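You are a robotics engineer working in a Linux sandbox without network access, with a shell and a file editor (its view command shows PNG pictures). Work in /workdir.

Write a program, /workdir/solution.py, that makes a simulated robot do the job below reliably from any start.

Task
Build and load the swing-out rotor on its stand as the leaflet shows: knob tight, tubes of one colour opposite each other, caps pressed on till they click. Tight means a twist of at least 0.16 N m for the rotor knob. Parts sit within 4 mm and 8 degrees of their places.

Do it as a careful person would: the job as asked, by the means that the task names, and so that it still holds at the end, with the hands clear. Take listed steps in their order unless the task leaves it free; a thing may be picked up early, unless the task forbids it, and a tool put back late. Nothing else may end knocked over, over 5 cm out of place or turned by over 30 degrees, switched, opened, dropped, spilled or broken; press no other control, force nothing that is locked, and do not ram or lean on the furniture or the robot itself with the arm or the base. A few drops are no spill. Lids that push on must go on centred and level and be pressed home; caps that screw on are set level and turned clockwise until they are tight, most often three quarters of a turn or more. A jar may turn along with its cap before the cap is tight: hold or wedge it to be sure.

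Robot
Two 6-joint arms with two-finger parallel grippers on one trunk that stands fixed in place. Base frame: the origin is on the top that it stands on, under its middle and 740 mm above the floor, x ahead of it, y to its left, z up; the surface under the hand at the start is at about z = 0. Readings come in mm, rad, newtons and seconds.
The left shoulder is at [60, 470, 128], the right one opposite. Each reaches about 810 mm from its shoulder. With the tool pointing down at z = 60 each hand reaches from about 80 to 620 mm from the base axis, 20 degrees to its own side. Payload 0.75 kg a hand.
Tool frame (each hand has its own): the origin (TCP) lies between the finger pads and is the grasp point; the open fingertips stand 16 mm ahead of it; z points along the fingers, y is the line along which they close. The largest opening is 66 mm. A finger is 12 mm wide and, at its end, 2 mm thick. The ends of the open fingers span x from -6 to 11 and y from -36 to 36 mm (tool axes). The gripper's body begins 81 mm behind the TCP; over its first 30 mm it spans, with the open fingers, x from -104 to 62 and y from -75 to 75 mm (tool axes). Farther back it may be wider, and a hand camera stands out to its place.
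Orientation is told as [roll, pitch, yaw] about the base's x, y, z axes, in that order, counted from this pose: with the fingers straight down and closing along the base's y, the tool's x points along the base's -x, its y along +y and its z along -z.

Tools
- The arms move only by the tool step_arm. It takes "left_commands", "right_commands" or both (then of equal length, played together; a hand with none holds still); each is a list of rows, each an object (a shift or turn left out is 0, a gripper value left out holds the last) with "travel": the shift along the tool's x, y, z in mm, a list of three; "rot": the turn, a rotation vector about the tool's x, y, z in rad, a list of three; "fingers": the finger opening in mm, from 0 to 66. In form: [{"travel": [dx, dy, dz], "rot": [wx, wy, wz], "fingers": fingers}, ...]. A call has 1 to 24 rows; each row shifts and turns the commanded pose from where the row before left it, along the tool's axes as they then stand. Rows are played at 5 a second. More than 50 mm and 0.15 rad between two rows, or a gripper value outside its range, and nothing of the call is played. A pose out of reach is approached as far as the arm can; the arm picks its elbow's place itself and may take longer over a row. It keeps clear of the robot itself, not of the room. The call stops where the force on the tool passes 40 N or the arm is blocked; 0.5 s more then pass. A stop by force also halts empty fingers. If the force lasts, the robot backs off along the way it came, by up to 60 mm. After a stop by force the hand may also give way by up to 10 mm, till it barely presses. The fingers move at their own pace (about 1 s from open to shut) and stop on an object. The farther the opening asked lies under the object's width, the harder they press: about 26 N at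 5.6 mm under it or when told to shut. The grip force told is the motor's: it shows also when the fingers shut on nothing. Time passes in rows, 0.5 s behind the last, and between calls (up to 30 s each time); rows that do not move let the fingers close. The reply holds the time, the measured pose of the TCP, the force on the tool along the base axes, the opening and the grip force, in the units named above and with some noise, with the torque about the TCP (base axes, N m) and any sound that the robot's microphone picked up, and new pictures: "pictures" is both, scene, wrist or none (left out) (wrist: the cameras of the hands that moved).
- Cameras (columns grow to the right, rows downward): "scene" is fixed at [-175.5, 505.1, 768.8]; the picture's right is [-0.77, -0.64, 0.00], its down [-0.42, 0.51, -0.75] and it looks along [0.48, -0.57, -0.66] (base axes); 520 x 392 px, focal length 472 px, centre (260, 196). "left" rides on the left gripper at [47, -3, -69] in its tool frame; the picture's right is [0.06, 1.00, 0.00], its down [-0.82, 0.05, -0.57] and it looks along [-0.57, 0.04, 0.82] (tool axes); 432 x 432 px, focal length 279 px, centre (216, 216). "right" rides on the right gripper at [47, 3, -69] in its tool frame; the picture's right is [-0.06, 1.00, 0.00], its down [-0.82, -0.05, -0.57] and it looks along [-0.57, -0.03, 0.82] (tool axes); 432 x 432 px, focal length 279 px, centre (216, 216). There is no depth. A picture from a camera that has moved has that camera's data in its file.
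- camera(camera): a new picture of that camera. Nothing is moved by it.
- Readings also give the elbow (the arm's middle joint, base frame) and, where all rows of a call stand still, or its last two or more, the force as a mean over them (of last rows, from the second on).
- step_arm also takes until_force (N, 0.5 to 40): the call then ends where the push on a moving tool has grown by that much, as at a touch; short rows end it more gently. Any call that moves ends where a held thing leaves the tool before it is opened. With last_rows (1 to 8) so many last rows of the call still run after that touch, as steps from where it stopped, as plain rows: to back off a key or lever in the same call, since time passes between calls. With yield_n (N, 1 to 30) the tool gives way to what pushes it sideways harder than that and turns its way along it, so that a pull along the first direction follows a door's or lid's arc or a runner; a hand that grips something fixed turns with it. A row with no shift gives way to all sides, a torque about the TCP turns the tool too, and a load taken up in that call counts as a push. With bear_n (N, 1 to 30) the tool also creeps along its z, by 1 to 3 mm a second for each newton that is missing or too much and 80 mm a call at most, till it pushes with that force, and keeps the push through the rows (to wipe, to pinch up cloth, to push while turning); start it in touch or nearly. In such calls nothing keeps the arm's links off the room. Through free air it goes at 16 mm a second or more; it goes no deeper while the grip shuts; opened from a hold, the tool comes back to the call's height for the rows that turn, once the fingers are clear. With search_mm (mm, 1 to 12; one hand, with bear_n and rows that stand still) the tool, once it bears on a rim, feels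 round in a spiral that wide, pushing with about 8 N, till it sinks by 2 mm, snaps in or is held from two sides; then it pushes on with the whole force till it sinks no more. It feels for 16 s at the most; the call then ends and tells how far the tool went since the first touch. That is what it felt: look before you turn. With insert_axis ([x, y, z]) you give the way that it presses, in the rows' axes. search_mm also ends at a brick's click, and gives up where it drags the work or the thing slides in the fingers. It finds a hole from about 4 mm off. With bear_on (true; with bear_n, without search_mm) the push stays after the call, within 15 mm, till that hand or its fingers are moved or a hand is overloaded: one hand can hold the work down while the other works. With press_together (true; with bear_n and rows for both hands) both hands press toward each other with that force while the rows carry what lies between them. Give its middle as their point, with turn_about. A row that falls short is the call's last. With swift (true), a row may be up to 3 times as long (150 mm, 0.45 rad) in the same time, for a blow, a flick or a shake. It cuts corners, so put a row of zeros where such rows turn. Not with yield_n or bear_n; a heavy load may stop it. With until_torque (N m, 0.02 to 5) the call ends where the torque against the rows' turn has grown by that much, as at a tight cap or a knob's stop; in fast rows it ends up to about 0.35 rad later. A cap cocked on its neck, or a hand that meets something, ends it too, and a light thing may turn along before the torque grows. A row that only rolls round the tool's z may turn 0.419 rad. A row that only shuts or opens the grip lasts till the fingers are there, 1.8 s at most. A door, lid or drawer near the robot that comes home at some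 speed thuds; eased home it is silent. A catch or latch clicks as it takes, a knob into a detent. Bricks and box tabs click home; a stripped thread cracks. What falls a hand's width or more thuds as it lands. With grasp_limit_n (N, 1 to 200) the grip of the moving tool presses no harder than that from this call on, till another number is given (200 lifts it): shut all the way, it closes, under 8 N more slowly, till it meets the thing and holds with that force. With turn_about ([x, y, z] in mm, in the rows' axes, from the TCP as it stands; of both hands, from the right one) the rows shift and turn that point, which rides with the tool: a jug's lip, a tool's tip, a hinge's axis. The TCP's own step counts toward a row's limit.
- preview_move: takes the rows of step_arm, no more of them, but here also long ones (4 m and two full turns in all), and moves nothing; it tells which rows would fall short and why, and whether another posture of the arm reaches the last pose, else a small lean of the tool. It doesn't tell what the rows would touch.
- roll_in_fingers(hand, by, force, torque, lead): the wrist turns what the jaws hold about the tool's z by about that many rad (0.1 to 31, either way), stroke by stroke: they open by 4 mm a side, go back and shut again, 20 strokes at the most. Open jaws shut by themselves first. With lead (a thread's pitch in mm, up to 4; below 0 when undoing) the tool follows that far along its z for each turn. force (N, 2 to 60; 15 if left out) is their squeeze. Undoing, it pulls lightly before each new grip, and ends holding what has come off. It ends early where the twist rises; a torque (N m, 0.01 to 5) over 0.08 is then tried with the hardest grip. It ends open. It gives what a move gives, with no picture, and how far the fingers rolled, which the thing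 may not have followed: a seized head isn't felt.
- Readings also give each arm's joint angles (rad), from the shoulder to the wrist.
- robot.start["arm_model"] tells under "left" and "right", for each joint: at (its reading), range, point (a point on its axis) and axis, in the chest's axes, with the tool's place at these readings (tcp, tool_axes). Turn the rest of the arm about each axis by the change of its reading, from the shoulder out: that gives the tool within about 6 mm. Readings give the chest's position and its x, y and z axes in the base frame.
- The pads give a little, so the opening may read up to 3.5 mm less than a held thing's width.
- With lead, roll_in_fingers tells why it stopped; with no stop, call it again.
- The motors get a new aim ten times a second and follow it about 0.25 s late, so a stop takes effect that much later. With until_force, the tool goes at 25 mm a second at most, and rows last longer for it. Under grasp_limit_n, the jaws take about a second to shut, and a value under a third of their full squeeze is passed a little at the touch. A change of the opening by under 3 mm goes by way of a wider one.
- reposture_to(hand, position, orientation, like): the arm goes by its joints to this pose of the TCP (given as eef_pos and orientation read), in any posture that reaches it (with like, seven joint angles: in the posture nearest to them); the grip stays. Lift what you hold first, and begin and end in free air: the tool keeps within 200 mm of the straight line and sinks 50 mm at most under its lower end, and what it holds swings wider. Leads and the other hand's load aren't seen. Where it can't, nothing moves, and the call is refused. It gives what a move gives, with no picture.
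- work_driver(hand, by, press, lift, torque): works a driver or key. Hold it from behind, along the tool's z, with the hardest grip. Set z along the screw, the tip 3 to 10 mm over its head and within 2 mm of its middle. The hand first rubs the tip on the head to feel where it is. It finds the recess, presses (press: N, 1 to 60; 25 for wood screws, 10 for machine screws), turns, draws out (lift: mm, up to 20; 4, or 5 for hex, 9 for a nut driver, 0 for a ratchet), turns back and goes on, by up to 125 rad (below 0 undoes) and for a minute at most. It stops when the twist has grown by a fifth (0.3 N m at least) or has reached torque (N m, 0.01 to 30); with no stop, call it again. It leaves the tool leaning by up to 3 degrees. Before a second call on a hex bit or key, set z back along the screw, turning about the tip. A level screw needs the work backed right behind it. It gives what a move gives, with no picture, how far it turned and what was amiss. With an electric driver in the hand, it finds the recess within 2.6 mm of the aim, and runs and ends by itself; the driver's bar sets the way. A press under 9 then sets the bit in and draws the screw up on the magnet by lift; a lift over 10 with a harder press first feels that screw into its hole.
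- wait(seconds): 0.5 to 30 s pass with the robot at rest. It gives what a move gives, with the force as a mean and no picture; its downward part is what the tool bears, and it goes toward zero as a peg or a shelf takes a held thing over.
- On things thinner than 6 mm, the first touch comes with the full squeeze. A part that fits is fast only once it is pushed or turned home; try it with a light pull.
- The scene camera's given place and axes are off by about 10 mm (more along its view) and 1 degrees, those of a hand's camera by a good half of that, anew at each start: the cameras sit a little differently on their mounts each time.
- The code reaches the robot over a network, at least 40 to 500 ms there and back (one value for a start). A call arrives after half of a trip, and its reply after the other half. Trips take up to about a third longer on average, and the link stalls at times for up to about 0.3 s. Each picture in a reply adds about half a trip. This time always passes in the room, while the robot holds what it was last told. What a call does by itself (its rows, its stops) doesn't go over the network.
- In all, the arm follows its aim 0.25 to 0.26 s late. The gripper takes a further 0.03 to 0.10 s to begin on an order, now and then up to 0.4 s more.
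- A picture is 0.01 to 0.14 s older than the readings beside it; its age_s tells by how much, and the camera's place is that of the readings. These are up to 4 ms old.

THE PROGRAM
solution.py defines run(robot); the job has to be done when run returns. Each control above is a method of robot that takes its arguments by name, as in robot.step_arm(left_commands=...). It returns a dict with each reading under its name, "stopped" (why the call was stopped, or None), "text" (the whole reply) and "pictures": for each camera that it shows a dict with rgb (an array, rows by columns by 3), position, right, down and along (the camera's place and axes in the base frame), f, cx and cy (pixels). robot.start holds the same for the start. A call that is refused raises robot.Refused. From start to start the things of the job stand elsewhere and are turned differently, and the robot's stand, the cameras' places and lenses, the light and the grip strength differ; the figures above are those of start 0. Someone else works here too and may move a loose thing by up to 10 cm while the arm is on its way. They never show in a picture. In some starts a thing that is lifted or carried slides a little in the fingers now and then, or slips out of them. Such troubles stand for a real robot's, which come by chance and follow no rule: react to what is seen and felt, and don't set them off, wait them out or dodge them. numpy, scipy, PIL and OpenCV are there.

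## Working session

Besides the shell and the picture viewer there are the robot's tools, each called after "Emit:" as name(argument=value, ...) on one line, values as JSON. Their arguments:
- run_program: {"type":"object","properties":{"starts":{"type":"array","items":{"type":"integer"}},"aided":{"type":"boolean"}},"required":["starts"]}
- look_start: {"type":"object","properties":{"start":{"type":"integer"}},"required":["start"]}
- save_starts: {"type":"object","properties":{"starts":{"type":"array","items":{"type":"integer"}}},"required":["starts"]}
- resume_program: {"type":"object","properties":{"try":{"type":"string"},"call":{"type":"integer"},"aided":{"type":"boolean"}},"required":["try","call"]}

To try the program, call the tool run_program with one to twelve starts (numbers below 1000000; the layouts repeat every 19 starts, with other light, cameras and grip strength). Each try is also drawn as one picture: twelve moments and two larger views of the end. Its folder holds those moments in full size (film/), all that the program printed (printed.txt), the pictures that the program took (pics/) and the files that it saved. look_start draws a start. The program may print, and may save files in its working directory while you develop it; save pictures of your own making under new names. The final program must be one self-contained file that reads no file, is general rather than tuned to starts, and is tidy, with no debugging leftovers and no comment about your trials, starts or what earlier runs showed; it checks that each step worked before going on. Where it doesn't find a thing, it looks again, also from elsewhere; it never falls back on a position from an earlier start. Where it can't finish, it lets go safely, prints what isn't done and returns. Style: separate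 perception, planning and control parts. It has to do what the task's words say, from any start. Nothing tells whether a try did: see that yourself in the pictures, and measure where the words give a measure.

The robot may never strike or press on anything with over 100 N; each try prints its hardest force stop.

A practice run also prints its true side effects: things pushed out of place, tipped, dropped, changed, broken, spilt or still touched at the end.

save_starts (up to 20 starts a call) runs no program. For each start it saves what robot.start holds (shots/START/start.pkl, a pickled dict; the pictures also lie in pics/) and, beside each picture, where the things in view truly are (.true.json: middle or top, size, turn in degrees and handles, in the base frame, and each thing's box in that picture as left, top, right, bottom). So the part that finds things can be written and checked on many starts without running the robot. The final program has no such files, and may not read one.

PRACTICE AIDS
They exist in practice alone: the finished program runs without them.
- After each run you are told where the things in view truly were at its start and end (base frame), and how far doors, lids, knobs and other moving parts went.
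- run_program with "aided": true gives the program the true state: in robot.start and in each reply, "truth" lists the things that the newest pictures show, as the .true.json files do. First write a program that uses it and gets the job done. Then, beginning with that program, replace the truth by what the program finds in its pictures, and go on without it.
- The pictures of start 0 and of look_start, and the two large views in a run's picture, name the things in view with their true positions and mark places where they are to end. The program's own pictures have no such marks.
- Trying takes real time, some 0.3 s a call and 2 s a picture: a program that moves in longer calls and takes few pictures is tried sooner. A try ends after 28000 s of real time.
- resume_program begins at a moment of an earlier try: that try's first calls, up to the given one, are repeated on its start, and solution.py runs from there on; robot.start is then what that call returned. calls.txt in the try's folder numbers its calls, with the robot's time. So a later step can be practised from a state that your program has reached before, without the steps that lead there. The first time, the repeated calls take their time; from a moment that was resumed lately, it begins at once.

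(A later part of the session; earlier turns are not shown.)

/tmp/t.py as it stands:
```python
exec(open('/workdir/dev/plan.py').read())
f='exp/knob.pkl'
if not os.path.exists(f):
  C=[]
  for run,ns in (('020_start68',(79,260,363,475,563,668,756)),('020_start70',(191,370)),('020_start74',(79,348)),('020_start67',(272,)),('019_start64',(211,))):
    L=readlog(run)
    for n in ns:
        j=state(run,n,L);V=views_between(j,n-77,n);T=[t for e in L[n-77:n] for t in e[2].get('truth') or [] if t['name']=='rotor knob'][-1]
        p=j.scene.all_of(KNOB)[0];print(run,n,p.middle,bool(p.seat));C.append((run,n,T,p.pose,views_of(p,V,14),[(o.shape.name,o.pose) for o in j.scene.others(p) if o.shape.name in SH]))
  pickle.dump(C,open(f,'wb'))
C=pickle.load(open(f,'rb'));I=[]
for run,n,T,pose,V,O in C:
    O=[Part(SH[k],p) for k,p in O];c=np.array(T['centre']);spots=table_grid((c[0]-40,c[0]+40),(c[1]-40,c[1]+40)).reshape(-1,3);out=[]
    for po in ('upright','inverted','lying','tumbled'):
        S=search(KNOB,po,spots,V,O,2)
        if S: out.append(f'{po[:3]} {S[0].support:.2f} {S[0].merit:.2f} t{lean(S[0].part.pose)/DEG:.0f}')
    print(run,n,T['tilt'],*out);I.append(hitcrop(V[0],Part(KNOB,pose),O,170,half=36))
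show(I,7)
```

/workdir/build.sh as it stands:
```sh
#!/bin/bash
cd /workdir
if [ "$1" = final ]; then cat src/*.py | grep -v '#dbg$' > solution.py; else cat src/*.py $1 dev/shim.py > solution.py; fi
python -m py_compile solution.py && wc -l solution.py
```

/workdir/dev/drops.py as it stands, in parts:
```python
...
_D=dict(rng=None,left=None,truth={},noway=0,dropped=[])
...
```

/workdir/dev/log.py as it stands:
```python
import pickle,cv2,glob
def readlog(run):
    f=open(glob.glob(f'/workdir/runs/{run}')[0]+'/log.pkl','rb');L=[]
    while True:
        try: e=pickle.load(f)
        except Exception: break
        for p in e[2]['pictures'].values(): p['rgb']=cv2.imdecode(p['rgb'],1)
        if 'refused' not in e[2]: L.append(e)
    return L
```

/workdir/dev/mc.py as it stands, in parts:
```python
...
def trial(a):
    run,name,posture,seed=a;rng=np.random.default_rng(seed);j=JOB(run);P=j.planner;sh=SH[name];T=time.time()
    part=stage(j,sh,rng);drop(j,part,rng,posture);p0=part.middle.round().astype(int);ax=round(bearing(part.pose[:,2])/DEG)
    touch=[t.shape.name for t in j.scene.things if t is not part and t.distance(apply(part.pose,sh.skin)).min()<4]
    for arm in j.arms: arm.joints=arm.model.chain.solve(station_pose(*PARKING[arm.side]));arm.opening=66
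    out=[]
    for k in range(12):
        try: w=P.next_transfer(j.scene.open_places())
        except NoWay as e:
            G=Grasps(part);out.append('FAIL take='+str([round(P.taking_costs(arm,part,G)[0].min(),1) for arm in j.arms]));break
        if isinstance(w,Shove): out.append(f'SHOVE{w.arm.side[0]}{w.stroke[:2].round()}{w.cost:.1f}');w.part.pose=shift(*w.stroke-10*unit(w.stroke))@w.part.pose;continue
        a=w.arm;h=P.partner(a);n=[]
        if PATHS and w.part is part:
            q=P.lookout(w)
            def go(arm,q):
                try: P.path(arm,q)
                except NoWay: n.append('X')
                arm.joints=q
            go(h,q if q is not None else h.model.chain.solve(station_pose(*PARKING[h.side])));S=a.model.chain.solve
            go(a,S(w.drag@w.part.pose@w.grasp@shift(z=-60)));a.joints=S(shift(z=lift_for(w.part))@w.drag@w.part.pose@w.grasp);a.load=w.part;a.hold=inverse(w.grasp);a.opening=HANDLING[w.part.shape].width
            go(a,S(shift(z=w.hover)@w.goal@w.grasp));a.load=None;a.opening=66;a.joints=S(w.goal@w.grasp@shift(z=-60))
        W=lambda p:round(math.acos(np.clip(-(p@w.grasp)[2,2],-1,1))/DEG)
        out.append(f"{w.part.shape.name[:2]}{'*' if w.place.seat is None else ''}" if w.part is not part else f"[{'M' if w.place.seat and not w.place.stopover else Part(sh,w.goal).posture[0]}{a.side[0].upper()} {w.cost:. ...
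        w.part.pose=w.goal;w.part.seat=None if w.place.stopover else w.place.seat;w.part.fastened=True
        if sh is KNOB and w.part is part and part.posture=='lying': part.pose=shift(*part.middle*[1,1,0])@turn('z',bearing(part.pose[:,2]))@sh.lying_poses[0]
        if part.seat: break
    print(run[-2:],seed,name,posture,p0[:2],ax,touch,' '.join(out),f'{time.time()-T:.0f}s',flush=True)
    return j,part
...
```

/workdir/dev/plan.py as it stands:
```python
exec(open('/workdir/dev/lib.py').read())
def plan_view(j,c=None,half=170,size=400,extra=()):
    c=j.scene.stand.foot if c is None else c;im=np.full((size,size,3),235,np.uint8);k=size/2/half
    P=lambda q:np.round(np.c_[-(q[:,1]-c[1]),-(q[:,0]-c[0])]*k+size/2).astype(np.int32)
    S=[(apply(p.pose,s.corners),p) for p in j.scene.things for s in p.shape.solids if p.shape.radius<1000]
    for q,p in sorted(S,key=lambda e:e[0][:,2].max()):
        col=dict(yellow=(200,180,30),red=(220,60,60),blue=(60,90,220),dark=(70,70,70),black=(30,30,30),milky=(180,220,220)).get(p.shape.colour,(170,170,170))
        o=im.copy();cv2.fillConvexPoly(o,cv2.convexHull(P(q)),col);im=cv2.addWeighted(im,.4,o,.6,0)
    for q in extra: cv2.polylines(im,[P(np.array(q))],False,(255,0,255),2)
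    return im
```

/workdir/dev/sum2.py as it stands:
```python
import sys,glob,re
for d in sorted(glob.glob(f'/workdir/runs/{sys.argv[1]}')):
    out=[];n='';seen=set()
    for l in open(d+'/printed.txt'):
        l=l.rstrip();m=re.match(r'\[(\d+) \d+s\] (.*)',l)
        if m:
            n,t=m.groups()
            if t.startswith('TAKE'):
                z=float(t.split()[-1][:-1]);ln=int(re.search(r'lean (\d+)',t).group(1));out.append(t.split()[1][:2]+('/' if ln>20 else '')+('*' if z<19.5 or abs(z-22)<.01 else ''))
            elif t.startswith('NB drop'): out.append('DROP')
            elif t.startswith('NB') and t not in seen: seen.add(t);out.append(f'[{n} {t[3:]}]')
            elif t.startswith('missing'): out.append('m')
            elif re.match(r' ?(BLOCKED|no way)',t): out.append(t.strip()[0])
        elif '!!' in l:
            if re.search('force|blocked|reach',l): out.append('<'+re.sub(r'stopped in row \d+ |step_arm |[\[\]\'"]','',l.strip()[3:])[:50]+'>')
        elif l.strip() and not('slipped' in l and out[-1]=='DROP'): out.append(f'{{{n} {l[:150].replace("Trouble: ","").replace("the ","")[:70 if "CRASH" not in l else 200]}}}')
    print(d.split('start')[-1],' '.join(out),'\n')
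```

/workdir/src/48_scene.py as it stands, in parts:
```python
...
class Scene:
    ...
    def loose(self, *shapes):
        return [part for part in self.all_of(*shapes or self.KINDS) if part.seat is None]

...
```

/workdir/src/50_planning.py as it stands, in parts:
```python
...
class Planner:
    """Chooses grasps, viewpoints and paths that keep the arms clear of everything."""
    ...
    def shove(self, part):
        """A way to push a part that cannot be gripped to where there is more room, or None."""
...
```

```bash
cd /workdir; OMP_NUM_THREADS=1 python /tmp/t.py 2>&1 | tail -15; cat /tmp/mc.txt | cut -c1-170 | tail -40; ps aux | grep mc.py | head -3 | cut -c1-250
```

```text
020_start68 79 0 upr 0.76 0.70 t0 inv 0.50 0.45 t180 lyi 0.62 0.57 t24 tum 0.78 0.72 t6
020_start68 260 180 upr 0.51 0.32 t0 inv 0.80 0.55 t180 lyi 0.67 0.49 t63 tum 0.77 0.52 t179
020_start68 363 90 upr 0.55 0.46 t0 inv 0.51 0.41 t180 lyi 0.76 0.68 t90 tum 0.49 0.43 t174
020_start68 475 90 upr 0.55 0.36 t0 inv 0.51 0.32 t180 lyi 0.77 0.62 t91 tum 0.79 0.63 t89
020_start68 563 90 upr 0.57 0.36 t0 inv 0.53 0.30 t180 lyi 0.80 0.59 t91 tum 0.83 0.64 t89
020_start68 668 180 upr 0.53 0.47 t0 inv 0.79 0.70 t180 lyi 0.48 0.42 t91 tum 0.76 0.66 t177
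020_start68 756 180 upr 0.56 0.46 t0 inv 0.75 0.67 t180 lyi 0.45 0.39 t116 tum 0.73 0.63 t175
020_start70 191 63 upr 0.48 0.39 t0 inv 0.41 0.35 t180 lyi 0.75 0.70 t63
020_start70 370 0 upr 0.77 0.69 t0 inv 0.50 0.44 t180 lyi 0.63 0.56 t53 tum 0.63 0.56 t154
020_start74 79 0 upr 0.87 0.80 t0 inv 0.49 0.46 t180 lyi 0.48 0.44 t89 tum 0.87 0.81 t0
020_start74 348 90 upr 0.52 0.44 t0 inv 0.52 0.38 t180 lyi 0.73 0.65 t89 tum 0.59 0.46 t150
020_start67 272 0 upr 0.83 0.76 t0 inv 0.43 0.40 t180 lyi 0.64 0.58 t43 tum 0.66 0.60 t18
019_start64 211 90 upr 0.53 0.48 t0 inv 0.48 0.43 t180 lyi 0.87 0.79 t90 tum 0.64 0.58 t134
38 20 adapter lying [ 291 -189] -4 ['bucket'] [lR 2.9 W20>20 d0 s0.0] [MR 4.0 W40>50 d0 s0.0] 14s
40 21 adapter lying [ 209 -125] 41 [] [lR 1.6 W0>0 d0 s0.0] [MR 4.0 W40>50 d0 s0.0] 14s
45 23 adapter lying [ 308 -396] 79 ['cap'] ad [MR 4.2 W40>50 d0 s0.0] 1s
42 22 adapter lying [ 72 -67] 172 ['trunk'] [lR 3.5 W15>0 d0 s0.3] [MR 4.0 W40>50 d0 s0.0] 17s
46 24 adapter lying [ 165 -254] -92 [] [lR 1.6 W10>10 d0 s0.0] [MR 4.0 W40>50 d0 s0.0] 13s
50 26 adapter lying [ 142 -143] 122 [] [ML 4.4 W30>60 d0 s0.0] 3s
54 27 adapter lying [ 161 -364] 4 ['trunk'] [lR 3.2 W15>0 d6 s0.3] [MR 4.0 W40>50 d0 s0.0] 19s
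47 25 adapter lying [ 245 -228] -159 ['cap'] [lR 2.6 W0>0 d0 s0.0] ad [MR 4.0 W40>50 d0 s0.0] 32s
55 28 adapter lying [ 428 -186] -158 ['bucket'] [MR 9.7 W40>50 d11 s0.0] 12s
56 29 adapter lying [313  19] 97 ['bucket'] [lL 2.2 W10>10 d0 s0.0] [ML 4.0 W40>50 d0 s0.0] 24s
40 1 blue tube lying [398  59] 119 [] [ML 4.6 W28>60 d0 s0.0] 10s
42 2 blue tube lying [ 194 -172] -97 [] [MR 4.7 W28>60 d0 s0.0] 12s
45 3 blue tube lying [288  88] 156 ['rack'] [lL 4.5 W12>10 d6 s0.0] [ML 4.1 W40>50 d0 s0.0] 16s
46 4 blue tube lying [276  13] 136 [] [ML 4.5 W28>60 d0 s0.0] 13s
47 5 blue tube lying [ 402 -266] 178 [] re re [MR 4.4 W38>50 d0 s0.0] 6s
50 6 blue tube lying [204 -11] 119 [] [ML 4.7 W28>60 d0 s0.0] 13s
54 7 blue tube lying [291  72] 13 ['rack'] [lL 4.2 W32>30 d0 s0.0] [ML 4.0 W40>50 d0 s0.0] 12s
55 8 blue tube lying [300  -8] 158 [] [lL 1.2 W2>0 d0 s0.0] [ML 4.0 W40>50 d0 s0.0] 12s
38 0 blue tube lying [334 -21] -141 ['stand'] re re bl SHOVEl[-27. -22.]23.2 SHOVEr[27. 22.]21.8 SHOVEl[-27. -22.]23.2 SHOVEr[27. 22.]21.8 SHOVEl[-27. -22.]23.2 SHOVEr[27
56 9 blue tube lying [209 -33] 22 [] [lL 2.6 W15>0 d0 s0.3] [ML 4.0 W50>40 d0 s0.0] 14s
40 11 blue tube lying [291 -17] -175 [] [ML 4.0 W38>50 d0 s0.0] 4s
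38 10 blue tube lying [285 -51] -152 ['stand'] re re bl [MR 4.3 W48>40 d0 s0.0] 16s
45 13 blue tube lying [299  45] 42 [] [ML 3.9 W48>40 d0 s0.0] 2s
42 12 blue tube lying [240  24] -42 [] [lL 2.3 W22>20 d0 s0.0] [ML 4.0 W40>50 d0 s0.0] 15s
46 14 blue tube lying [ 81 -40] -162 ['trunk'] [lL 2.7 W12>10 d0 s0.0] [ML 4.0 W50>40 d0 s0.0] 15s
50 16 blue tube lying [384  11] 8 [] [lL 2.7 W15>0 d0 s0.3] re re [MR 4.0 W40>50 d0 s0.0] 15s
54 17 blue tube lying [ 274 -100] -139 [] [MR 4.6 W28>60 d0 s0.0] 13s
47 15 blue tube lying [ 292 -162] 53 ['bucket'] re re ca* SHOVEr[-72.  54.]3.0 [ML 5.2 W28>60 d0 s0.0] 42s
56 19 blue tube lying [413 280] 158 [] [lL 2.1 W2>0 d6 s0.0] [ML 4.0 W50>40 d0 s0.0] 13s
55 18 blue tube lying [465 -18] -32 [] re FAIL take=[np.float64(inf), np.float64(inf)] 18s
38 20 blue tube lying [332 -14] 52 ['stand'] re re [ML 4.3 W38>50 d0 s0.0] 12s
40 21 blue tube lying [426 -24] 153 ['bucket'] [MR 8.1 W48>40 d11 s0.0] 11s
42 22 blue tube lying [ 80 -72] -3 [] [lR 1.3 W8>10 d0 s0.0] re [MR 4.0 W40>50 d0 s0.0] 15s
45 23 blue tube lying [338 138] 126 [] [lL 1.4 W2>0 d0 s0.0] [ML 4.0 W50>40 d0 s0.0] 13s
46 24 blue tube lying [113  55] -154 ['rack'] [lL 2.2 W22>20 d0 s0.0] [ML 4.0 W50>40 d0 s0.0] 13s
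47 25 blue tube lying [ 101 -109] 70 [] [lL 1.6 W2>0 d0 s0.0] [MR 4.0 W40>50 d0 s0.0] 17s
50 26 blue tube lying [374  57] -162 [] [lL 1.8 W12>10 d0 s0.0] [ML 4.1 W40>50 d0 s0.0] 15s
54 27 blue tube lying [205 -52] -49 [] [lR 1.1 W2>0 d0 s0.0] bl re [MR 4.0 W50>40 d0 s0.0] 16s
55 28 blue tube lying [291  54] -65 ['rack'] [lR 1.6 W2>0 d0 s0.0] [MR 4.0 W50>40 d0 s0.0] 12s
38 0 cap lying [ 232 -185] -51 [] [MR 4.8 W60>30 d0 s0.0] 33s
```

```bash
cd /workdir; kill -- -$(cat /tmp/bash_jobs.1000/7d0927680d47/pid); sed -i "s/{w.stroke\[:2\].round()}/{(w.tools[1]-w.tools[0])[:2,3].round()}/; s/w.part.pose=shift(\*w.stroke-10\*unit(w.stroke))/st=(w.tools[1]-w.tools[0])[:3,3];w.part.pose=shift(*st-10*unit(st))/" dev/mc.py
cat dev/drops.py > dev/shoves.py; cat >> dev/shoves.py <<'EOF'
DROP_P=0.16
_pn=Planner.next_transfer
def _pn2(s,places):
    for p in s.scene.loose(*[q.shape for q in places]):
        if p.posture=='lying' and _D['dropped'].count(p.shape)<1 and len(_D['dropped'])<2:
            _D['dropped'].append(p.shape);w=s.shove(p)
            if w: return w
    return _pn(s,places)
Planner.next_transfer=_pn2
EOF
./build.sh dev/shoves.py
```

```text
2773 solution.py
```

Emit:
run_program(starts=[75,76,77,78,79,80,81,82], aided=true)

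```text
start 75: the program ran to its end; ended at 1967 s after 734 calls; force stops 0; side effects: reader wheel leaflet was pushed out of place; picture: runs/021_start75/film.png
truly, at the start (base frame, mm): rotor middle [369.0, 164.0, 19.0], turned -82.0 degrees; brass collar middle [166.0, -176.0, 6.0], turned 76.0 degrees; rotor bucket middle [374.0, -163.0, 45.0], turned 94.0 degrees; tube adapter middle [494.0, -345.0, 50.0], turned -150.0 degrees; red sample tube middle [207.0, 243.0, 65.0], turned -86.0 degrees; rotor bucket middle [103.0, -5.0, 45.0], turned 101.0 degrees; tube adapter middle [110.0, -329.0, 50.0], turned -68.0 degrees; blue sample tube middle [214.0, 160.0, 65.0], turned -86.0 degrees; rotor bucket middle [257.0, -11.0, 45.0], turned 44.0 degrees; tube adapter middle [240.0, -117.0, 50.0], turned -114.0 degrees; red sample tube middle [211.0, 201.0, 65.0], turned -86.0 degrees; rotor bucket middle [317.0, -433.0, 45.0], turned 173.0 degrees; tube adapter middle [175.0, -114.0, 50.0], turned 33.0 degrees; blue sample tube middle [217.0, 118.0, 65.0], turned -86.0 degrees; rotor knob middle [135.0, 163.0, 14.0], turned 54.0 degrees; bucket cap middle [95.0, -149.0, 28.0], turned -172.0 degrees
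truly, at the end (base frame, mm): rotor middle [347.0, -90.0, 95.0], turned -179.0 degrees; brass collar middle [347.0, -90.0, 120.0], turned 72.0 degrees; rotor bucket middle [495.0, -472.0, 45.0], turned 46.0 degrees; tube adapter middle [494.0, -345.0, 50.0], turned -150.0 degrees; red sample tube middle [207.0, 242.0, 65.0], turned -85.0 degrees; rotor bucket middle [103.0, -5.0, 45.0], turned 101.0 degrees; tube adapter middle [110.0, -329.0, 50.0], turned -68.0 degrees; blue sample tube middle [213.0, 158.0, 65.0], turned -86.0 degrees; rotor bucket middle [257.0, -11.0, 45.0], turned 44.0 degrees; tube adapter middle [245.0, -238.0, 50.0], turned -9.0 degrees; red sample tube middle [210.0, 200.0, 65.0], turned -85.0 degrees; rotor bucket middle [317.0, -433.0, 45.0], turned 173.0 degrees; tube adapter middle [175.0, -114.0, 50.0], turned 33.0 degrees; blue sample tube middle [217.0, 116.0, 65.0], turned -86.0 degrees; rotor knob middle [257.0, -12.0, 99.0], turned -55.0 degrees; bucket cap middle [95.0, -149.0, 28.0], turned -172.0 degrees

start 76: the program ran to its end; ended at 1931 s after 910 calls; force stops 0; side effects: none; picture: runs/021_start76/film.png
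truly, at the start (base frame, mm): rotor middle [372.0, 229.0, 19.0], turned 86.0 degrees; brass collar middle [151.0, -215.0, 6.0], turned 15.0 degrees; rotor bucket middle [272.0, -359.0, 45.0], turned 0.0 degrees; tube adapter middle [559.0, -451.0, 50.0], turned 54.0 degrees; red sample tube middle [181.0, 251.0, 65.0], turned -69.0 degrees; rotor bucket middle [163.0, -43.0, 45.0], turned -141.0 degrees; tube adapter middle [380.0, -382.0, 50.0], turned -120.0 degrees; blue sample tube middle [211.0, 173.0, 65.0], turned -69.0 degrees; rotor bucket middle [418.0, -154.0, 45.0], turned -180.0 degrees; tube adapter middle [172.0, -347.0, 50.0], turned 158.0 degrees; red sample tube middle [196.0, 212.0, 65.0], turned -69.0 degrees; rotor bucket middle [332.0, -473.0, 45.0], turned 156.0 degrees; tube adapter middle [345.0, -298.0, 50.0], turned 108.0 degrees; blue sample tube middle [226.0, 133.0, 65.0], turned -69.0 degrees; rotor knob middle [237.0, -104.0, 14.0], turned -175.0 degrees; bucket cap middle [294.0, -175.0, 28.0], turned 21.0 degrees
truly, at the end (base frame, mm): rotor middle [347.0, -90.0, 95.0], turned -3.0 degrees; brass collar middle [347.0, -90.0, 120.0], turned 87.0 degrees; rotor bucket middle [418.0, -95.0, 65.0], turned -3.0 degrees; tube adapter middle [349.0, -19.0, 74.0], turned 137.0 degrees; red sample tube middle [181.0, 251.0, 65.0], turned -69.0 degrees; rotor bucket middle [343.0, -162.0, 65.0], turned 87.0 degrees; tube adapter middle [432.0, -186.0, 14.0], turned 2.0 degrees; blue sample tube middle [211.0, 173.0, 65.0], turned -69.0 degrees; rotor bucket middle [350.0, -19.0, 65.0], turned 87.0 degrees; tube adapter middle [418.0, -95.0, 74.0], turned -55.0 degrees; red sample tube middle [196.0, 212.0, 65.0], turned -69.0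 degrees; rotor bucket middle [276.0, -86.0, 65.0], turned 177.0 degrees; tube adapter middle [276.0, -86.0, 74.0], turned -1.0 degrees; blue sample tube middle [226.0, 133.0, 65.0], turned -69.0 degrees; rotor knob middle [347.0, -90.0, 140.0], turned 25.0 degrees; bucket cap middle [256.0, -246.0, 28.0], turned 46.0 degrees

start 77: the program ran to its end; ended at 3034 s after 1406 calls; force stops 0; side effects: none; picture: runs/021_start77/film.png
truly, at the start (base frame, mm): rotor middle [352.0, 187.0, 19.0], turned -91.0 degrees; brass collar middle [293.0, -294.0, 6.0], turned -20.0 degrees; rotor bucket middle [327.0, -227.0, 45.0], turned 92.0 degrees; tube adapter middle [314.0, -387.0, 50.0], turned -141.0 degrees; red sample tube middle [137.0, 208.0, 65.0], turned -64.0 degrees; rotor bucket middle [159.0, -66.0, 45.0], turned -64.0 degrees; blue sample tube middle [174.0, 133.0, 65.0], turned -64.0 degrees; rotor bucket middle [242.0, -53.0, 45.0], turned -151.0 degrees; tube adapter middle [378.0, -305.0, 50.0], turned -171.0 degrees; red sample tube middle [156.0, 171.0, 65.0], turned -64.0 degrees; rotor bucket middle [398.0, 26.0, 45.0], turned 143.0 degrees; tube adapter middle [246.0, -179.0, 50.0], turned -95.0 degrees; blue sample tube middle [193.0, 95.0, 65.0], turned -64.0 degrees; rotor knob middle [75.0, -185.0, 14.0], turned 54.0 degrees; bucket cap middle [240.0, -384.0, 28.0], turned -180.0 degrees; bucket cap middle [521.0, -351.0, 28.0], turned 18.0 degrees
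truly, at the end (base frame, mm): rotor middle [347.0, -90.0, 95.0], turned 0.0 degrees; brass collar middle [347.0, -90.0, 120.0], turned 81.0 degrees; rotor bucket middle [275.0, -88.0, 65.0], turned -180.0 degrees; tube adapter middle [420.0, -91.0, 74.0], turned 131.0 degrees; red sample tube middle [348.0, -17.0, 90.0], turned -107.0 degrees; rotor bucket middle [419.0, -91.0, 65.0], turned 0.0 degrees; tube adapter middle [348.0, -18.0, 74.0], turned -114.0 degrees; blue sample tube middle [419.0, -91.0, 90.0], turned -93.0 degrees; rotor bucket middle [347.0, -162.0, 65.0], turned -90.0 degrees; tube adapter middle [347.0, -163.0, 74.0], turned 76.0 degrees; red sample tube middle [347.0, -164.0, 90.0], turned -49.0 degrees; rotor bucket middle [349.0, -18.0, 65.0], turned 91.0 degrees; tube adapter middle [276.0, -88.0, 74.0], turned 17.0 degrees; blue sample tube middle [276.0, -89.0, 90.0], turned -57.0 degrees; rotor knob middle [347.0, -90.0, 140.0], turned 81.0 degrees; bucket cap middle [419.0, -91.0, 130.0], turned 77.0 degrees

start 78: the program ran to its end; ended at 3826 s after 1497 calls; force stops 0; side effects: none; picture: runs/021_start78/film.png
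truly, at the start (base frame, mm): rotor middle [413.0, 145.0, 19.0], turned -89.0 degrees; brass collar middle [288.0, -138.0, 6.0], turned -64.0 degrees; rotor bucket middle [230.0, -35.0, 45.0], turned 60.0 degrees; tube adapter middle [169.0, -313.0, 50.0], turned 90.0 degrees; red sample tube middle [200.0, 236.0, 65.0], turned -74.0 degrees; rotor bucket middle [362.0, -171.0, 45.0], turned 9.0 degrees; tube adapter middle [221.0, -113.0, 50.0], turned 51.0 degrees; blue sample tube middle [224.0, 155.0, 65.0], turned -74.0 degrees; rotor bucket middle [249.0, -220.0, 45.0], turned -113.0 degrees; tube adapter middle [429.0, -14.0, 50.0], turned 117.0 degrees; red sample tube middle [212.0, 195.0, 65.0], turned -74.0 degrees; rotor bucket middle [441.0, -500.0, 45.0], turned -122.0 degrees; tube adapter middle [512.0, -461.0, 50.0], turned -132.0 degrees; blue sample tube middle [235.0, 115.0, 65.0], turned -74.0 degrees; rotor knob middle [471.0, -127.0, 14.0], turned 99.0 degrees; bucket cap middle [428.0, -380.0, 28.0], turned 26.0 degrees
truly, at the end (base frame, mm): rotor middle [397.0, -90.0, 95.0], turned 176.0 degrees; brass collar middle [397.0, -90.0, 120.0], turned -102.0 degrees; rotor bucket middle [469.0, -94.0, 65.0], turned 176.0 degrees; tube adapter middle [401.0, -18.0, 74.0], turned -56.0 degrees; red sample tube middle [200.0, 236.0, 65.0], turned -74.0 degrees; rotor bucket middle [391.0, -162.0, 65.0], turned 86.0 degrees; tube adapter middle [391.0, -162.0, 74.0], turned 151.0 degrees; blue sample tube middle [224.0, 155.0, 65.0], turned -74.0 degrees; rotor bucket middle [326.0, -84.0, 65.0], turned -4.0 degrees; tube adapter middle [468.0, -141.0, 14.0], turned 118.0 degrees; red sample tube middle [212.0, 195.0, 65.0], turned -74.0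 degrees; rotor bucket middle [401.0, -18.0, 65.0], turned -94.0 degrees; tube adapter middle [326.0, -84.0, 74.0], turned -73.0 degrees; blue sample tube middle [235.0, 115.0, 65.0], turned -74.0 degrees; rotor knob middle [397.0, -90.0, 140.0], turned 125.0 degrees; bucket cap middle [428.0, -380.0, 28.0], turned 26.0 degrees

start 79: the program ran to its end; ended at 3148 s after 1416 calls; force stops 1, the hardest at 40 N; side effects: none; picture: runs/021_start79/film.png
truly, at the start (base frame, mm): rotor middle [416.0, 113.0, 19.0], turned 174.0 degrees; brass collar middle [163.0, -44.0, 6.0], turned -115.0 degrees; rotor bucket middle [318.0, -574.0, 45.0], turned -46.0 degrees; tube adapter middle [357.0, -215.0, 50.0], turned 84.0 degrees; red sample tube middle [218.0, 162.0, 65.0], turned -109.0 degrees; rotor bucket middle [105.0, -259.0, 45.0], turned 1.0 degrees; tube adapter middle [486.0, -322.0, 50.0], turned -64.0 degrees; blue sample tube middle [191.0, 83.0, 65.0], turned -109.0 degrees; rotor bucket middle [447.0, -74.0, 45.0], turned 141.0 degrees; tube adapter middle [472.0, -205.0, 50.0], turned 160.0 degrees; red sample tube middle [204.0, 123.0, 65.0], turned -109.0 degrees; rotor bucket middle [258.0, -167.0, 45.0], turned 102.0 degrees; tube adapter middle [399.0, -298.0, 50.0], turned -19.0 degrees; blue sample tube middle [177.0, 43.0, 65.0], turned -109.0 degrees; rotor knob middle [173.0, -177.0, 14.0], turned -54.0 degrees; bucket cap middle [292.0, -386.0, 28.0], turned 136.0 degrees
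truly, at the end (base frame, mm): rotor middle [397.0, -140.0, 95.0], turned 179.0 degrees; brass collar middle [397.0, -140.0, 120.0], turned -71.0 degrees; rotor bucket middle [324.0, -140.0, 65.0], turned 0.0 degrees; tube adapter middle [398.0, -212.0, 74.0], turned -84.0 degrees; red sample tube middle [398.0, -212.0, 90.0], turned 30.0 degrees; rotor bucket middle [397.0, -69.0, 65.0], turned 90.0 degrees; tube adapter middle [469.0, -141.0, 74.0], turned -91.0 degrees; blue sample tube middle [325.0, -141.0, 90.0], turned -54.0 degrees; rotor bucket middle [469.0, -142.0, 65.0], turned -1.0 degrees; tube adapter middle [398.0, -69.0, 74.0], turned -70.0 degrees; red sample tube middle [397.0, -69.0, 90.0], turned -124.0 degrees; rotor bucket middle [397.0, -212.0, 65.0], turned 89.0 degrees; tube adapter middle [325.0, -141.0, 74.0], turned 76.0 degrees; blue sample tube middle [469.0, -142.0, 90.0], turned -121.0 degrees; rotor knob middle [397.0, -140.0, 140.0], turned 81.0 degrees; bucket cap middle [325.0, -140.0, 130.0], turned -59.0 degrees

start 80: the program ran to its end; ended at 2853 s after 1260 calls; force stops 0; side effects: none; picture: runs/021_start80/film.png
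truly, at the start (base frame, mm): rotor middle [311.0, 126.0, 19.0], turned -111.0 degrees; brass collar middle [111.0, -278.0, 6.0], turned -13.0 degrees; rotor bucket middle [235.0, -377.0, 45.0], turned 79.0 degrees; tube adapter middle [328.0, -499.0, 50.0], turned 144.0 degrees; red sample tube middle [105.0, 129.0, 65.0], turned -88.0 degrees; rotor bucket middle [199.0, -181.0, 19.0], turned 180.0 degrees; tube adapter middle [510.0, -480.0, 50.0], turned 22.0 degrees; blue sample tube middle [108.0, 45.0, 65.0], turned -88.0 degrees; rotor bucket middle [126.0, -183.0, 45.0], turned -83.0 degrees; tube adapter middle [255.0, -446.0, 50.0], turned -97.0 degrees; red sample tube middle [106.0, 87.0, 65.0], turned -88.0 degrees; rotor bucket middle [225.0, -57.0, 45.0], turned 128.0 degrees; tube adapter middle [372.0, -69.0, 50.0], turned 174.0 degrees; blue sample tube middle [109.0, 3.0, 65.0], turned -88.0 degrees; rotor knob middle [104.0, -105.0, 14.0], turned -47.0 degrees; bucket cap middle [251.0, -214.0, 28.0], turned 71.0 degrees
truly, at the end (base frame, mm): rotor middle [297.0, -140.0, 95.0], turned 179.0 degrees; brass collar middle [297.0, -140.0, 120.0], turned 109.0 degrees; rotor bucket middle [225.0, -137.0, 65.0], turned 179.0 degrees; tube adapter middle [225.0, -137.0, 74.0], turned -33.0 degrees; red sample tube middle [301.0, -69.0, 90.0], turned -136.0 degrees; rotor bucket middle [368.0, -143.0, 65.0], turned -1.0 degrees; tube adapter middle [367.0, -143.0, 74.0], turned 62.0 degrees; blue sample tube middle [226.0, -137.0, 90.0], turned 93.0 degrees; rotor bucket middle [294.0, -212.0, 65.0], turned -92.0 degrees; tube adapter middle [294.0, -212.0, 74.0], turned 161.0 degrees; red sample tube middle [293.0, -213.0, 90.0], turned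 -134.0 degrees; rotor bucket middle [300.0, -67.0, 65.0], turned 89.0 degrees; tube adapter middle [300.0, -68.0, 74.0], turned 174.0 degrees; blue sample tube middle [367.0, -144.0, 90.0], turned -120.0 degrees; rotor knob middle [297.0, -140.0, 140.0], turned -169.0 degrees; bucket cap middle [368.0, -143.0, 130.0], turned -122.0 degrees

start 81: the program ran to its end; ended at 3086 s after 1466 calls; force stops 1, the hardest at 48 N; side effects: none; picture: runs/021_start81/film.png
truly, at the start (base frame, mm): rotor middle [350.0, 176.0, 19.0], turned 83.0 degrees; rotor bucket middle [382.0, -253.0, 45.0], turned -30.0 degrees; tube adapter middle [216.0, -54.0, 50.0], turned 23.0 degrees; red sample tube middle [136.0, 146.0, 65.0], turned -59.0 degrees; rotor bucket middle [196.0, -143.0, 45.0], turned 96.0 degrees; tube adapter middle [615.0, -384.0, 50.0], turned 15.0 degrees; blue sample tube middle [179.0, 74.0, 65.0], turned -59.0 degrees; rotor bucket middle [410.0, -349.0, 45.0], turned -85.0 degrees; tube adapter middle [63.0, -274.0, 50.0], turned 126.0 degrees; red sample tube middle [158.0, 110.0, 65.0], turned -59.0 degrees; rotor bucket middle [359.0, 3.0, 45.0], turned 105.0 degrees; tube adapter middle [497.0, -363.0, 50.0], turned 98.0 degrees; blue sample tube middle [201.0, 38.0, 65.0], turned -59.0 degrees; rotor knob middle [334.0, -361.0, 14.0], turned -71.0 degrees; bucket cap middle [204.0, -345.0, 28.0], turned -96.0 degrees; bucket cap middle [287.0, -225.0, 28.0], turned -50.0 degrees
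truly, at the end (base frame, mm): rotor middle [347.0, -90.0, 95.0], turned 179.0 degrees; brass collar middle [347.0, -90.0, 120.0], turned 179.0 degrees; rotor bucket middle [276.0, -88.0, 65.0], turned 0.0 degrees; tube adapter middle [276.0, -87.0, 74.0], turned -114.0 degrees; red sample tube middle [350.0, -17.0, 90.0], turned -1.0 degrees; rotor bucket middle [346.0, -161.0, 65.0], turned -91.0 degrees; tube adapter middle [349.0, -17.0, 74.0], turned 72.0 degrees; blue sample tube middle [276.0, -87.0, 90.0], turned -103.0 degrees; rotor bucket middle [419.0, -90.0, 65.0], turned -1.0 degrees; tube adapter middle [419.0, -90.0, 74.0], turned -54.0 degrees; red sample tube middle [346.0, -161.0, 90.0], turned -105.0 degrees; rotor bucket middle [350.0, -18.0, 65.0], turned 90.0 degrees; tube adapter middle [347.0, -161.0, 74.0], turned -113.0 degrees; blue sample tube middle [420.0, -89.0, 90.0], turned -89.0 degrees; rotor knob middle [347.0, -90.0, 140.0], turned 76.0 degrees; bucket cap middle [350.0, -18.0, 130.0], turned 97.0 degrees

start 82: the program ran to its end; ended at 2062 s after 1026 calls; force stops 0; side effects: none; picture: runs/021_start82/film.png
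truly, at the start (base frame, mm): rotor middle [406.0, 133.0, 19.0], turned 92.0 degrees; brass collar middle [384.0, -398.0, 6.0], turned -62.0 degrees; rotor bucket middle [142.0, -136.0, 45.0], turned 50.0 degrees; tube adapter middle [211.0, -552.0, 50.0], turned -6.0 degrees; red sample tube middle [216.0, 147.0, 65.0], turned -128.0 degrees; rotor bucket middle [372.0, -61.0, 45.0], turned -134.0 degrees; tube adapter middle [162.0, -224.0, 50.0], turned 107.0 degrees; blue sample tube middle [165.0, 81.0, 65.0], turned -128.0 degrees; rotor bucket middle [423.0, -219.0, 45.0], turned -96.0 degrees; tube adapter middle [305.0, -27.0, 50.0], turned -7.0 degrees; red sample tube middle [191.0, 114.0, 65.0], turned -128.0 degrees; rotor bucket middle [249.0, -207.0, 45.0], turned 172.0 degrees; tube adapter middle [370.0, -472.0, 50.0], turned -137.0 degrees; blue sample tube middle [139.0, 48.0, 65.0], turned -128.0 degrees; rotor knob middle [451.0, -321.0, 14.0], turned -173.0 degrees; bucket cap middle [610.0, -402.0, 28.0], turned -75.0 degrees
truly, at the end (base frame, mm): rotor middle [397.0, -140.0, 95.0], turned 0.0 degrees; brass collar middle [397.0, -140.0, 120.0], turned 67.0 degrees; rotor bucket middle [325.0, -141.0, 65.0], turned 0.0 degrees; tube adapter middle [326.0, -141.0, 74.0], turned 113.0 degrees; red sample tube middle [395.0, -69.0, 90.0], turned -146.0 degrees; rotor bucket middle [396.0, -69.0, 65.0], turned 90.0 degrees; tube adapter middle [396.0, -69.0, 74.0], turned -16.0 degrees; blue sample tube middle [469.0, -142.0, 90.0], turned -157.0 degrees; rotor bucket middle [469.0, -142.0, 65.0], turned -180.0 degrees; tube adapter middle [469.0, -142.0, 74.0], turned -42.0 degrees; red sample tube middle [396.0, -213.0, 90.0], turned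 -154.0 degrees; rotor bucket middle [397.0, -211.0, 65.0], turned 90.0 degrees; tube adapter middle [397.0, -212.0, 74.0], turned 145.0 degrees; blue sample tube middle [325.0, -142.0, 90.0], turned -143.0 degrees; rotor knob middle [397.0, -140.0, 140.0], turned 23.0 degrees; bucket cap middle [469.0, -142.0, 130.0], turned -31.0 degrees
```

```bash
cd /workdir; python dev/sum2.py '021*' | cut -c1-1800
```

```text
75 ad* bu* ro co DROP co DROP kn* DROP [430 ok kno[163,52,14]t180] kn/* [452 SHOVE knob (420.0 235.7 19.1) left (-77.6 -45.6 0.0) 1.20] [542 ok kno[354,226,18]t63] kn/* kn DROP m m m m m m m m m m [732 MISS kno[257,-12,99]t42] {732 GIVE UP no knob was found} {732 Not done: 1 x knob not in place; 4 x bucket not in place; 4 x adapter } {732 real 3225 cpu 1399 MB 610} 

76 bu* ca* kn* ro B B B co DROP co kn bu bu bu DROP bu bu {538 bucket slipped out of fingers} bu ad ad ad ad DROP [819 ok ada[432,-214,14]t90] [819 SHOVE adapter (436.0 -214.2 13.9) right (-2.1 34.9 0.0) 20.82] [908 ok ada[432,-186,14]t90] {908 GIVE UP adapter cannot be taken to its place} {908 Not done: 1 x adapter not in place; 2 x blue tube not in place; 2 x re} {908 real 1854 cpu 365 MB 314} 

77 ad* bu* bu* DROP ro co kn bu bu DROP bu bu bu n {497 bucket slipped out of fingers} bu ad ad ad ad re DROP bl bl re ca ca DROP [980 ok cap[362,-398,28]t180] ca/* [1001 SHOVE cap (349.1 -322.6 21.9) right (1.1 90.0 0.0) 1.23] [1090 ok cap[355,-246,21]t92] ca/ ca DROP [1207 ok cap[352,-483,22]t93] ca DROP ca/* ca/* ca/ ca/ {1404 The rotor is built and loaded.} {1404 real 2937 cpu 588 MB 302} 

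78 ad* bu* kn* co* DROP [233 ok col[268,-161,15]t90] ro B bu* co/* co/ kn DROP kn DROP [513 ok kno[150,-137,14]t180] ad* DROP kn/* n {626 knob did not stay where it was put} [703 ok kno[67,-246,19]t90] [703 SHOVE knob (62.1 -245.6 18.8) right (64.6 62.7 0.0) 1.34] m m m m [827 ok kno[127,-210,18]t90] kn/* kn/* kn bu B bu DROP bu bu DROP bu bu ad ad DROP [1330 ok ada[465,-158,14]t90] ad ad ca* [1406 SHOVE adapter (462.6 -157.8 14.4) right (8.7 33.9 0.0) 22.45] [1495 ok ada[468,-141,14]t90] {1495 GIVE UP adapter cannot be taken to its place} {1495 Not done: 1 x adapter not in place; 2 x blue tube not in place; 2 x re} {1495 real 3895 cpu 1099 MB 528} 

79 ad* DROP ad* ad* bu* ro <239 (right hand): the force on the tool passed its> {254 right arm was stopped: stopped in row 6 (right hand): force on tool pa} ro co kn bu bu bu bu ad ad DROP [655 ok ada[439,-250,14]t90] [655 SHOVE adapter (436.8 -254.0 14.3) right (17.1 30.5 0.0) 20.85] [744 ok ada[452,-223,14]t90] ad ad/ ad re bl DROP bl re DROP [1052 ok red[358,-16,9]t88] [1052 SHOVE red tube (357.7 -19.6 9.2) left (-8.3 -34.0 0.0) 1.78] [1141 ok red[357,-45,9]t88] re/ re {1176 red tube is not where it was} re bl ca ca ca ca {1414 The rotor is built and loaded.} {1414 real 2897 cpu 540 MB 304} 

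80 m [86 ok buc[199,-181,19]t90] bu* ca* bu/* ro co kn bu bu bu DROP [402 ok buc[99,-244,19]t90] [402 SHOVE bucket (98.6 -246.6 19.1) right (-86.2 25.9 0.0) 1.31] [491 ok buc[25,-215,19]t90] bu/* bu bu ad ad ad ad DROP ad re bl DROP [880 ok blu[195,53,9]t88] [880 SHOVE blue tube (193.9 51.1 9.0) left (-7.1 34.3 0.0) 1.40] [969 ok blu[190,76,9]t88] bl/ {978 blue tube slipped out of fingers} [1058 ok blu[189,76,9]t88] bl/ bl re ca B ca ca ca {1258 The rotor is built and loaded.} {1258 real 2807 cpu 567 MB 470} 

81 bu* DROP bu* ro DROP ro ca* co kn bu {416 bucket slipped out of fingers} bu bu bu bu ad ad ad ad re bl bl re ca DROP ca ca DROP [1002 ok cap[274,-274,22]t93] [1002 SHOVE cap (274.3 -275.0 22.0) right (-28.9 19.8 0.0) 1.25] [1091 ok cap[255,-261,22]t93] ca/ ca B B B B B B B B B B <1302 (right hand): the force on the tool passed it> {1300 right arm was stopped: stopped in row 11 (right hand): force on tool p} ca/* ca ca/ {1463 The rotor is built and loaded.} {1463 real 3242 cpu 589 MB 307} 

82 bu* bu* ca* ro DROP ro co kn bu DROP bu bu bu ad ad ad ad bl re re bl ca ca ca DROP [842 SHOVE cap (443.2 -443.9 22.2) right (-75.4 49.2 0.0) 1.42] {848 cap points another way} ca/* {852 cap points another way} ca/* {862 cap slipped out of fingers} ca/* ca/ ca {1024 The rotor is built and loaded.} {1024 real 2067 cpu 428 MB 309} 
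```

```bash
cd /workdir; cat dev/p.sh; sed -n 1,200p dev/lib.py | cut -c1-260; cat dev/plan.py | cut -c1-260; ls runs/021_start75 | grep -v '^s0' ; grep -n -i leaflet runs/021_start75/*.txt | head
```

```text
#!/bin/bash
# p.sh RUN lo hi [grep-regex] [exclude-regex]
awk -v lo=$2 -v hi=$3 '{if(match($0,/^\[[0-9]+/)){n=substr($0,2,RLENGTH-1)+0} if(n>=lo&&n<=hi&&$0!~/^ *$/)print}' /workdir/runs/$1/printed.txt | sed -E 's/^\[([0-9]+) [0-9]+s\] +/\1 /' | grep -E "${4:-.}" | grep -vE "${5:-others \[\]}" | cut -c1-${W:-130}
import sys,glob,pickle,time,os
os.chdir('/workdir');sys.path[:0]=['dev','.','exp']
from log import readlog;from mont import mont
for f in sorted(glob.glob('src/*.py')): exec(compile(open(f).read(),f,'exec'))
np.set_printoptions(suppress=True,linewidth=200,precision=2)
def survey(st,cal=True):
    L=readlog(f'00[78]_start{st}');start=L[0][2]
    M={s:ArmModel(start,s) for s in SIDES}
    V=[View(M[s],e[2]) for e in L[1:] for s in e[2]['pictures']]
    T={}
    for e in L:
        for t in e[2].get('truth') or []: T[(t['name'],tuple(t['centre']))]=t
    f=f'exp/c{st}.pkl';P=None
    if cal and os.path.exists(f):
        E,J,P=pickle.load(open(f,'rb'))
        for s in SIDES:M[s].set_errors(E[s])
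        for v,j in zip(V,J):v.jitter=j;v.place()
    elif cal:
        lm=Landmarks(V);calibrate(list(M.values()),V,[lm],(20,10,5,3,2,1,1,.7,.5,.5,.5));P=lm.sure_points();pickle.dump(({s:M[s].errors for s in SIDES},[v.jitter for v in V],P),open(f,'wb'))
    for m in M.values(): learn_table_colour(m,V)
    return M,V,P,list(T.values())
NAME={'rotor':ROTOR,'brass collar':COLLAR,'rotor knob':KNOB,'rotor bucket':BUCKET,'tube adapter':ADAPTER,'red sample tube':TUBES[1],'blue sample tube':TUBES[0],'bucket cap':CAP}
def true_parts(T): return [Part(NAME[t['name']],shift(*t['centre'][:2],t['foot_top_z'][0])@turn('z',t['yaw']*DEG)) for t in T if t['tilt']<10]
def crop(v,parts,others=(),c=None,half=None,size=240,gam=.7,rot=False):
    p=parts[0];uv,d=v.project(p.middle if c is None else np.array(c,float));h=(half or p.size*1.15)*v.focal/d;k=size/2/h
    A=np.array([[k,0,size/2-k*uv[0]],[0,k,size/2-k*uv[1]]])
    im=cv2.warpAffine(v.rgb,A,(size,size),flags=cv2.INTER_CUBIC);im=(255*(im/255.)**gam).astype(np.uint8)
    for p,col in zip(parts,[(255,0,0),(0,255,0),(255,0,255),(0,255,255)]*9):
        for q in visible_outline(p.shape,p.pose,v,in_the_way(p,others,v))[1]: cv2.circle(im,tuple(np.round((A@np.r_[q,1])*16).astype(int).tolist()),12,col,-1,cv2.LINE_AA,4)
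    return im[::-1,::-1].copy()
def full(v,parts,others=(),k=1.5,gam=.7):
    im=cv2.resize(v.rgb,None,fx=k,fy=k,interpolation=cv2.INTER_CUBIC);im=(255*(im/255.)**gam).astype(np.uint8)
    for p,col in zip(parts,[(255,0,0),(0,255,0),(255,0,255),(0,255,255)]*9):
        for q in visible_outline(p.shape,p.pose,v,in_the_way(p,others,v))[1]: cv2.circle(im,tuple(np.round(((q+.5)*k-.5)*16).astype(int).tolist()),12,col,-1,cv2.LINE_AA,4)
    return im[::-1,::-1].copy()
def show(ims,cols,f='v/m.jpg'): mont(ims,f,cols,1)
SH={s.name:s for s in (STAND,ROTOR,COLLAR,KNOB,BUCKET,ADAPTER,CAP,RACK,LEAFLET,WALL,TRUNK)+TUBES}
class Fake:
    def __init__(s,st): s.start=pickle.load(open(f'shots/{st}/start.pkl','rb'))
def world(st):
    E,J,K=pickle.load(open(f'exp/k{st}.pkl','rb'));r=Fake(st);A=[Arm(r,s) for s in SIDES]
    for a in A: a.model.set_errors(E[a.side])
    return A,[Part(SH[n],p) for n,p in K]+[Part(TRUNK,np.eye(4))]
U6=np.array([1,1,1,1/DEG,1/DEG,1/DEG])
def note(*a): print(*a)
def snap(*a): pass
def state(run,n=None,L=None):
    L=L or readlog(run);f=open(glob.glob(f'runs/{run}')[0]+'/state.pkl','rb');S={}
    try:
        while n is None or S.get('n')!=n: S.update(pickle.load(f))
    except EOFError: pass
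    S['start']=L[0][2];s=open('dev/shim.py').read();exec(s[s.index('def _restore'):s.index('_T0=_time')],globals())
    class R: start=dict(L[S['n']][2])
    j=_restore(R(),S);j.L=L;j.n=S['n'];return j
def views_at(j,*calls): return [View(a.model,j.L[c][2]) for c in calls for a in j.arms if a.side in j.L[c][2]['pictures']]
import re
def events(run,what,kind='held'):
    """(call, k) of each such note while a part matching `what` is handled"""
    cur='';out=[];k=0
    for l in open(f'runs/{run}/printed.txt'):
        m=re.match(r'\[(\d+) \d+s\] +(\S+) (.*)',l)
        if not m: continue
        if m.group(2)=='TAKE': cur=m.group(3);k=0
        elif m.group(2)==kind and re.match(what,cur): out.append((int(m.group(1)),k));k+=1
    return out
def hitcrop(v,p,others,size=380,c=None,half=None):
    uv,d=v.project(p.middle if c is None else np.array(c,float));h=min((half or p.size*1.15)*v.focal/d,216);uv=np.clip(uv,h,432-h);k=size/2/h
    A=np.array([[k,0,size/2-k*uv[0]],[0,k,size/2-k*uv[1]]]);im=cv2.warpAffine(v.rgb,A,(size,size),flags=cv2.INTER_CUBIC);im=(255*(im/255.)**.7).astype(np.uint8)
    pts,px,nr=visible_outline(p.shape,p.pose,v,in_the_way(p,others,v))
    if len(pts):
        sc=v.focal/np.median(norm(pts-v.eye));o,cl=edge_offsets(v,px,nr,1.5+.5*sc);g=cl*np.exp(-(o/(.9+.3*sc))**2)
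        for q,w in zip(px,g): cv2.circle(im,tuple(np.round((A@np.r_[q,1])*16).astype(int).tolist()),22,(0,255,0) if w>.6 else (255,255,0) if w>.3 else (255,0,255),-1,cv2.LINE_AA,4)
    return im[::-1,::-1].copy()
def views_between(j,lo,hi):
    V=[]
    for e in j.L[lo:hi+1]:
        if e[2]['pictures']:
            for a in j.arms: a._read(e[2])
            for a in j.arms:
                if a.side in e[2]['pictures']: v=View(a.model,e[2]);v.screens=[j.planner.partner(a).balls];V.append(v)
    return V
def plog(k=0.3): print(*[str(e).replace('np.float64','') for e in LOG if e[7]>k],sep='\n');LOG.clear()
exec(open('/workdir/dev/lib.py').read())
def plan_view(j,c=None,half=170,size=400,extra=()):
    c=j.scene.stand.foot if c is None else c;im=np.full((size,size,3),235,np.uint8);k=size/2/half
    P=lambda q:np.round(np.c_[-(q[:,1]-c[1]),-(q[:,0]-c[0])]*k+size/2).astype(np.int32)
    S=[(apply(p.pose,s.corners),p) for p in j.scene.things for s in p.shape.solids if p.shape.radius<1000]
    for q,p in sorted(S,key=lambda e:e[0][:,2].max()):
        col=dict(yellow=(200,180,30),red=(220,60,60),blue=(60,90,220),dark=(70,70,70),black=(30,30,30),milky=(180,220,220)).get(p.shape.colour,(170,170,170))
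        o=im.copy();cv2.fillConvexPoly(o,cv2.convexHull(P(q)),col);im=cv2.addWeighted(im,.4,o,.6,0)
    for q in extra: cv2.polylines(im,[P(np.array(q))],False,(255,0,255),2)
    return im
calls.txt
film
film.png
log.pkl
pics
printed.txt
solution.py
state.pkl
```

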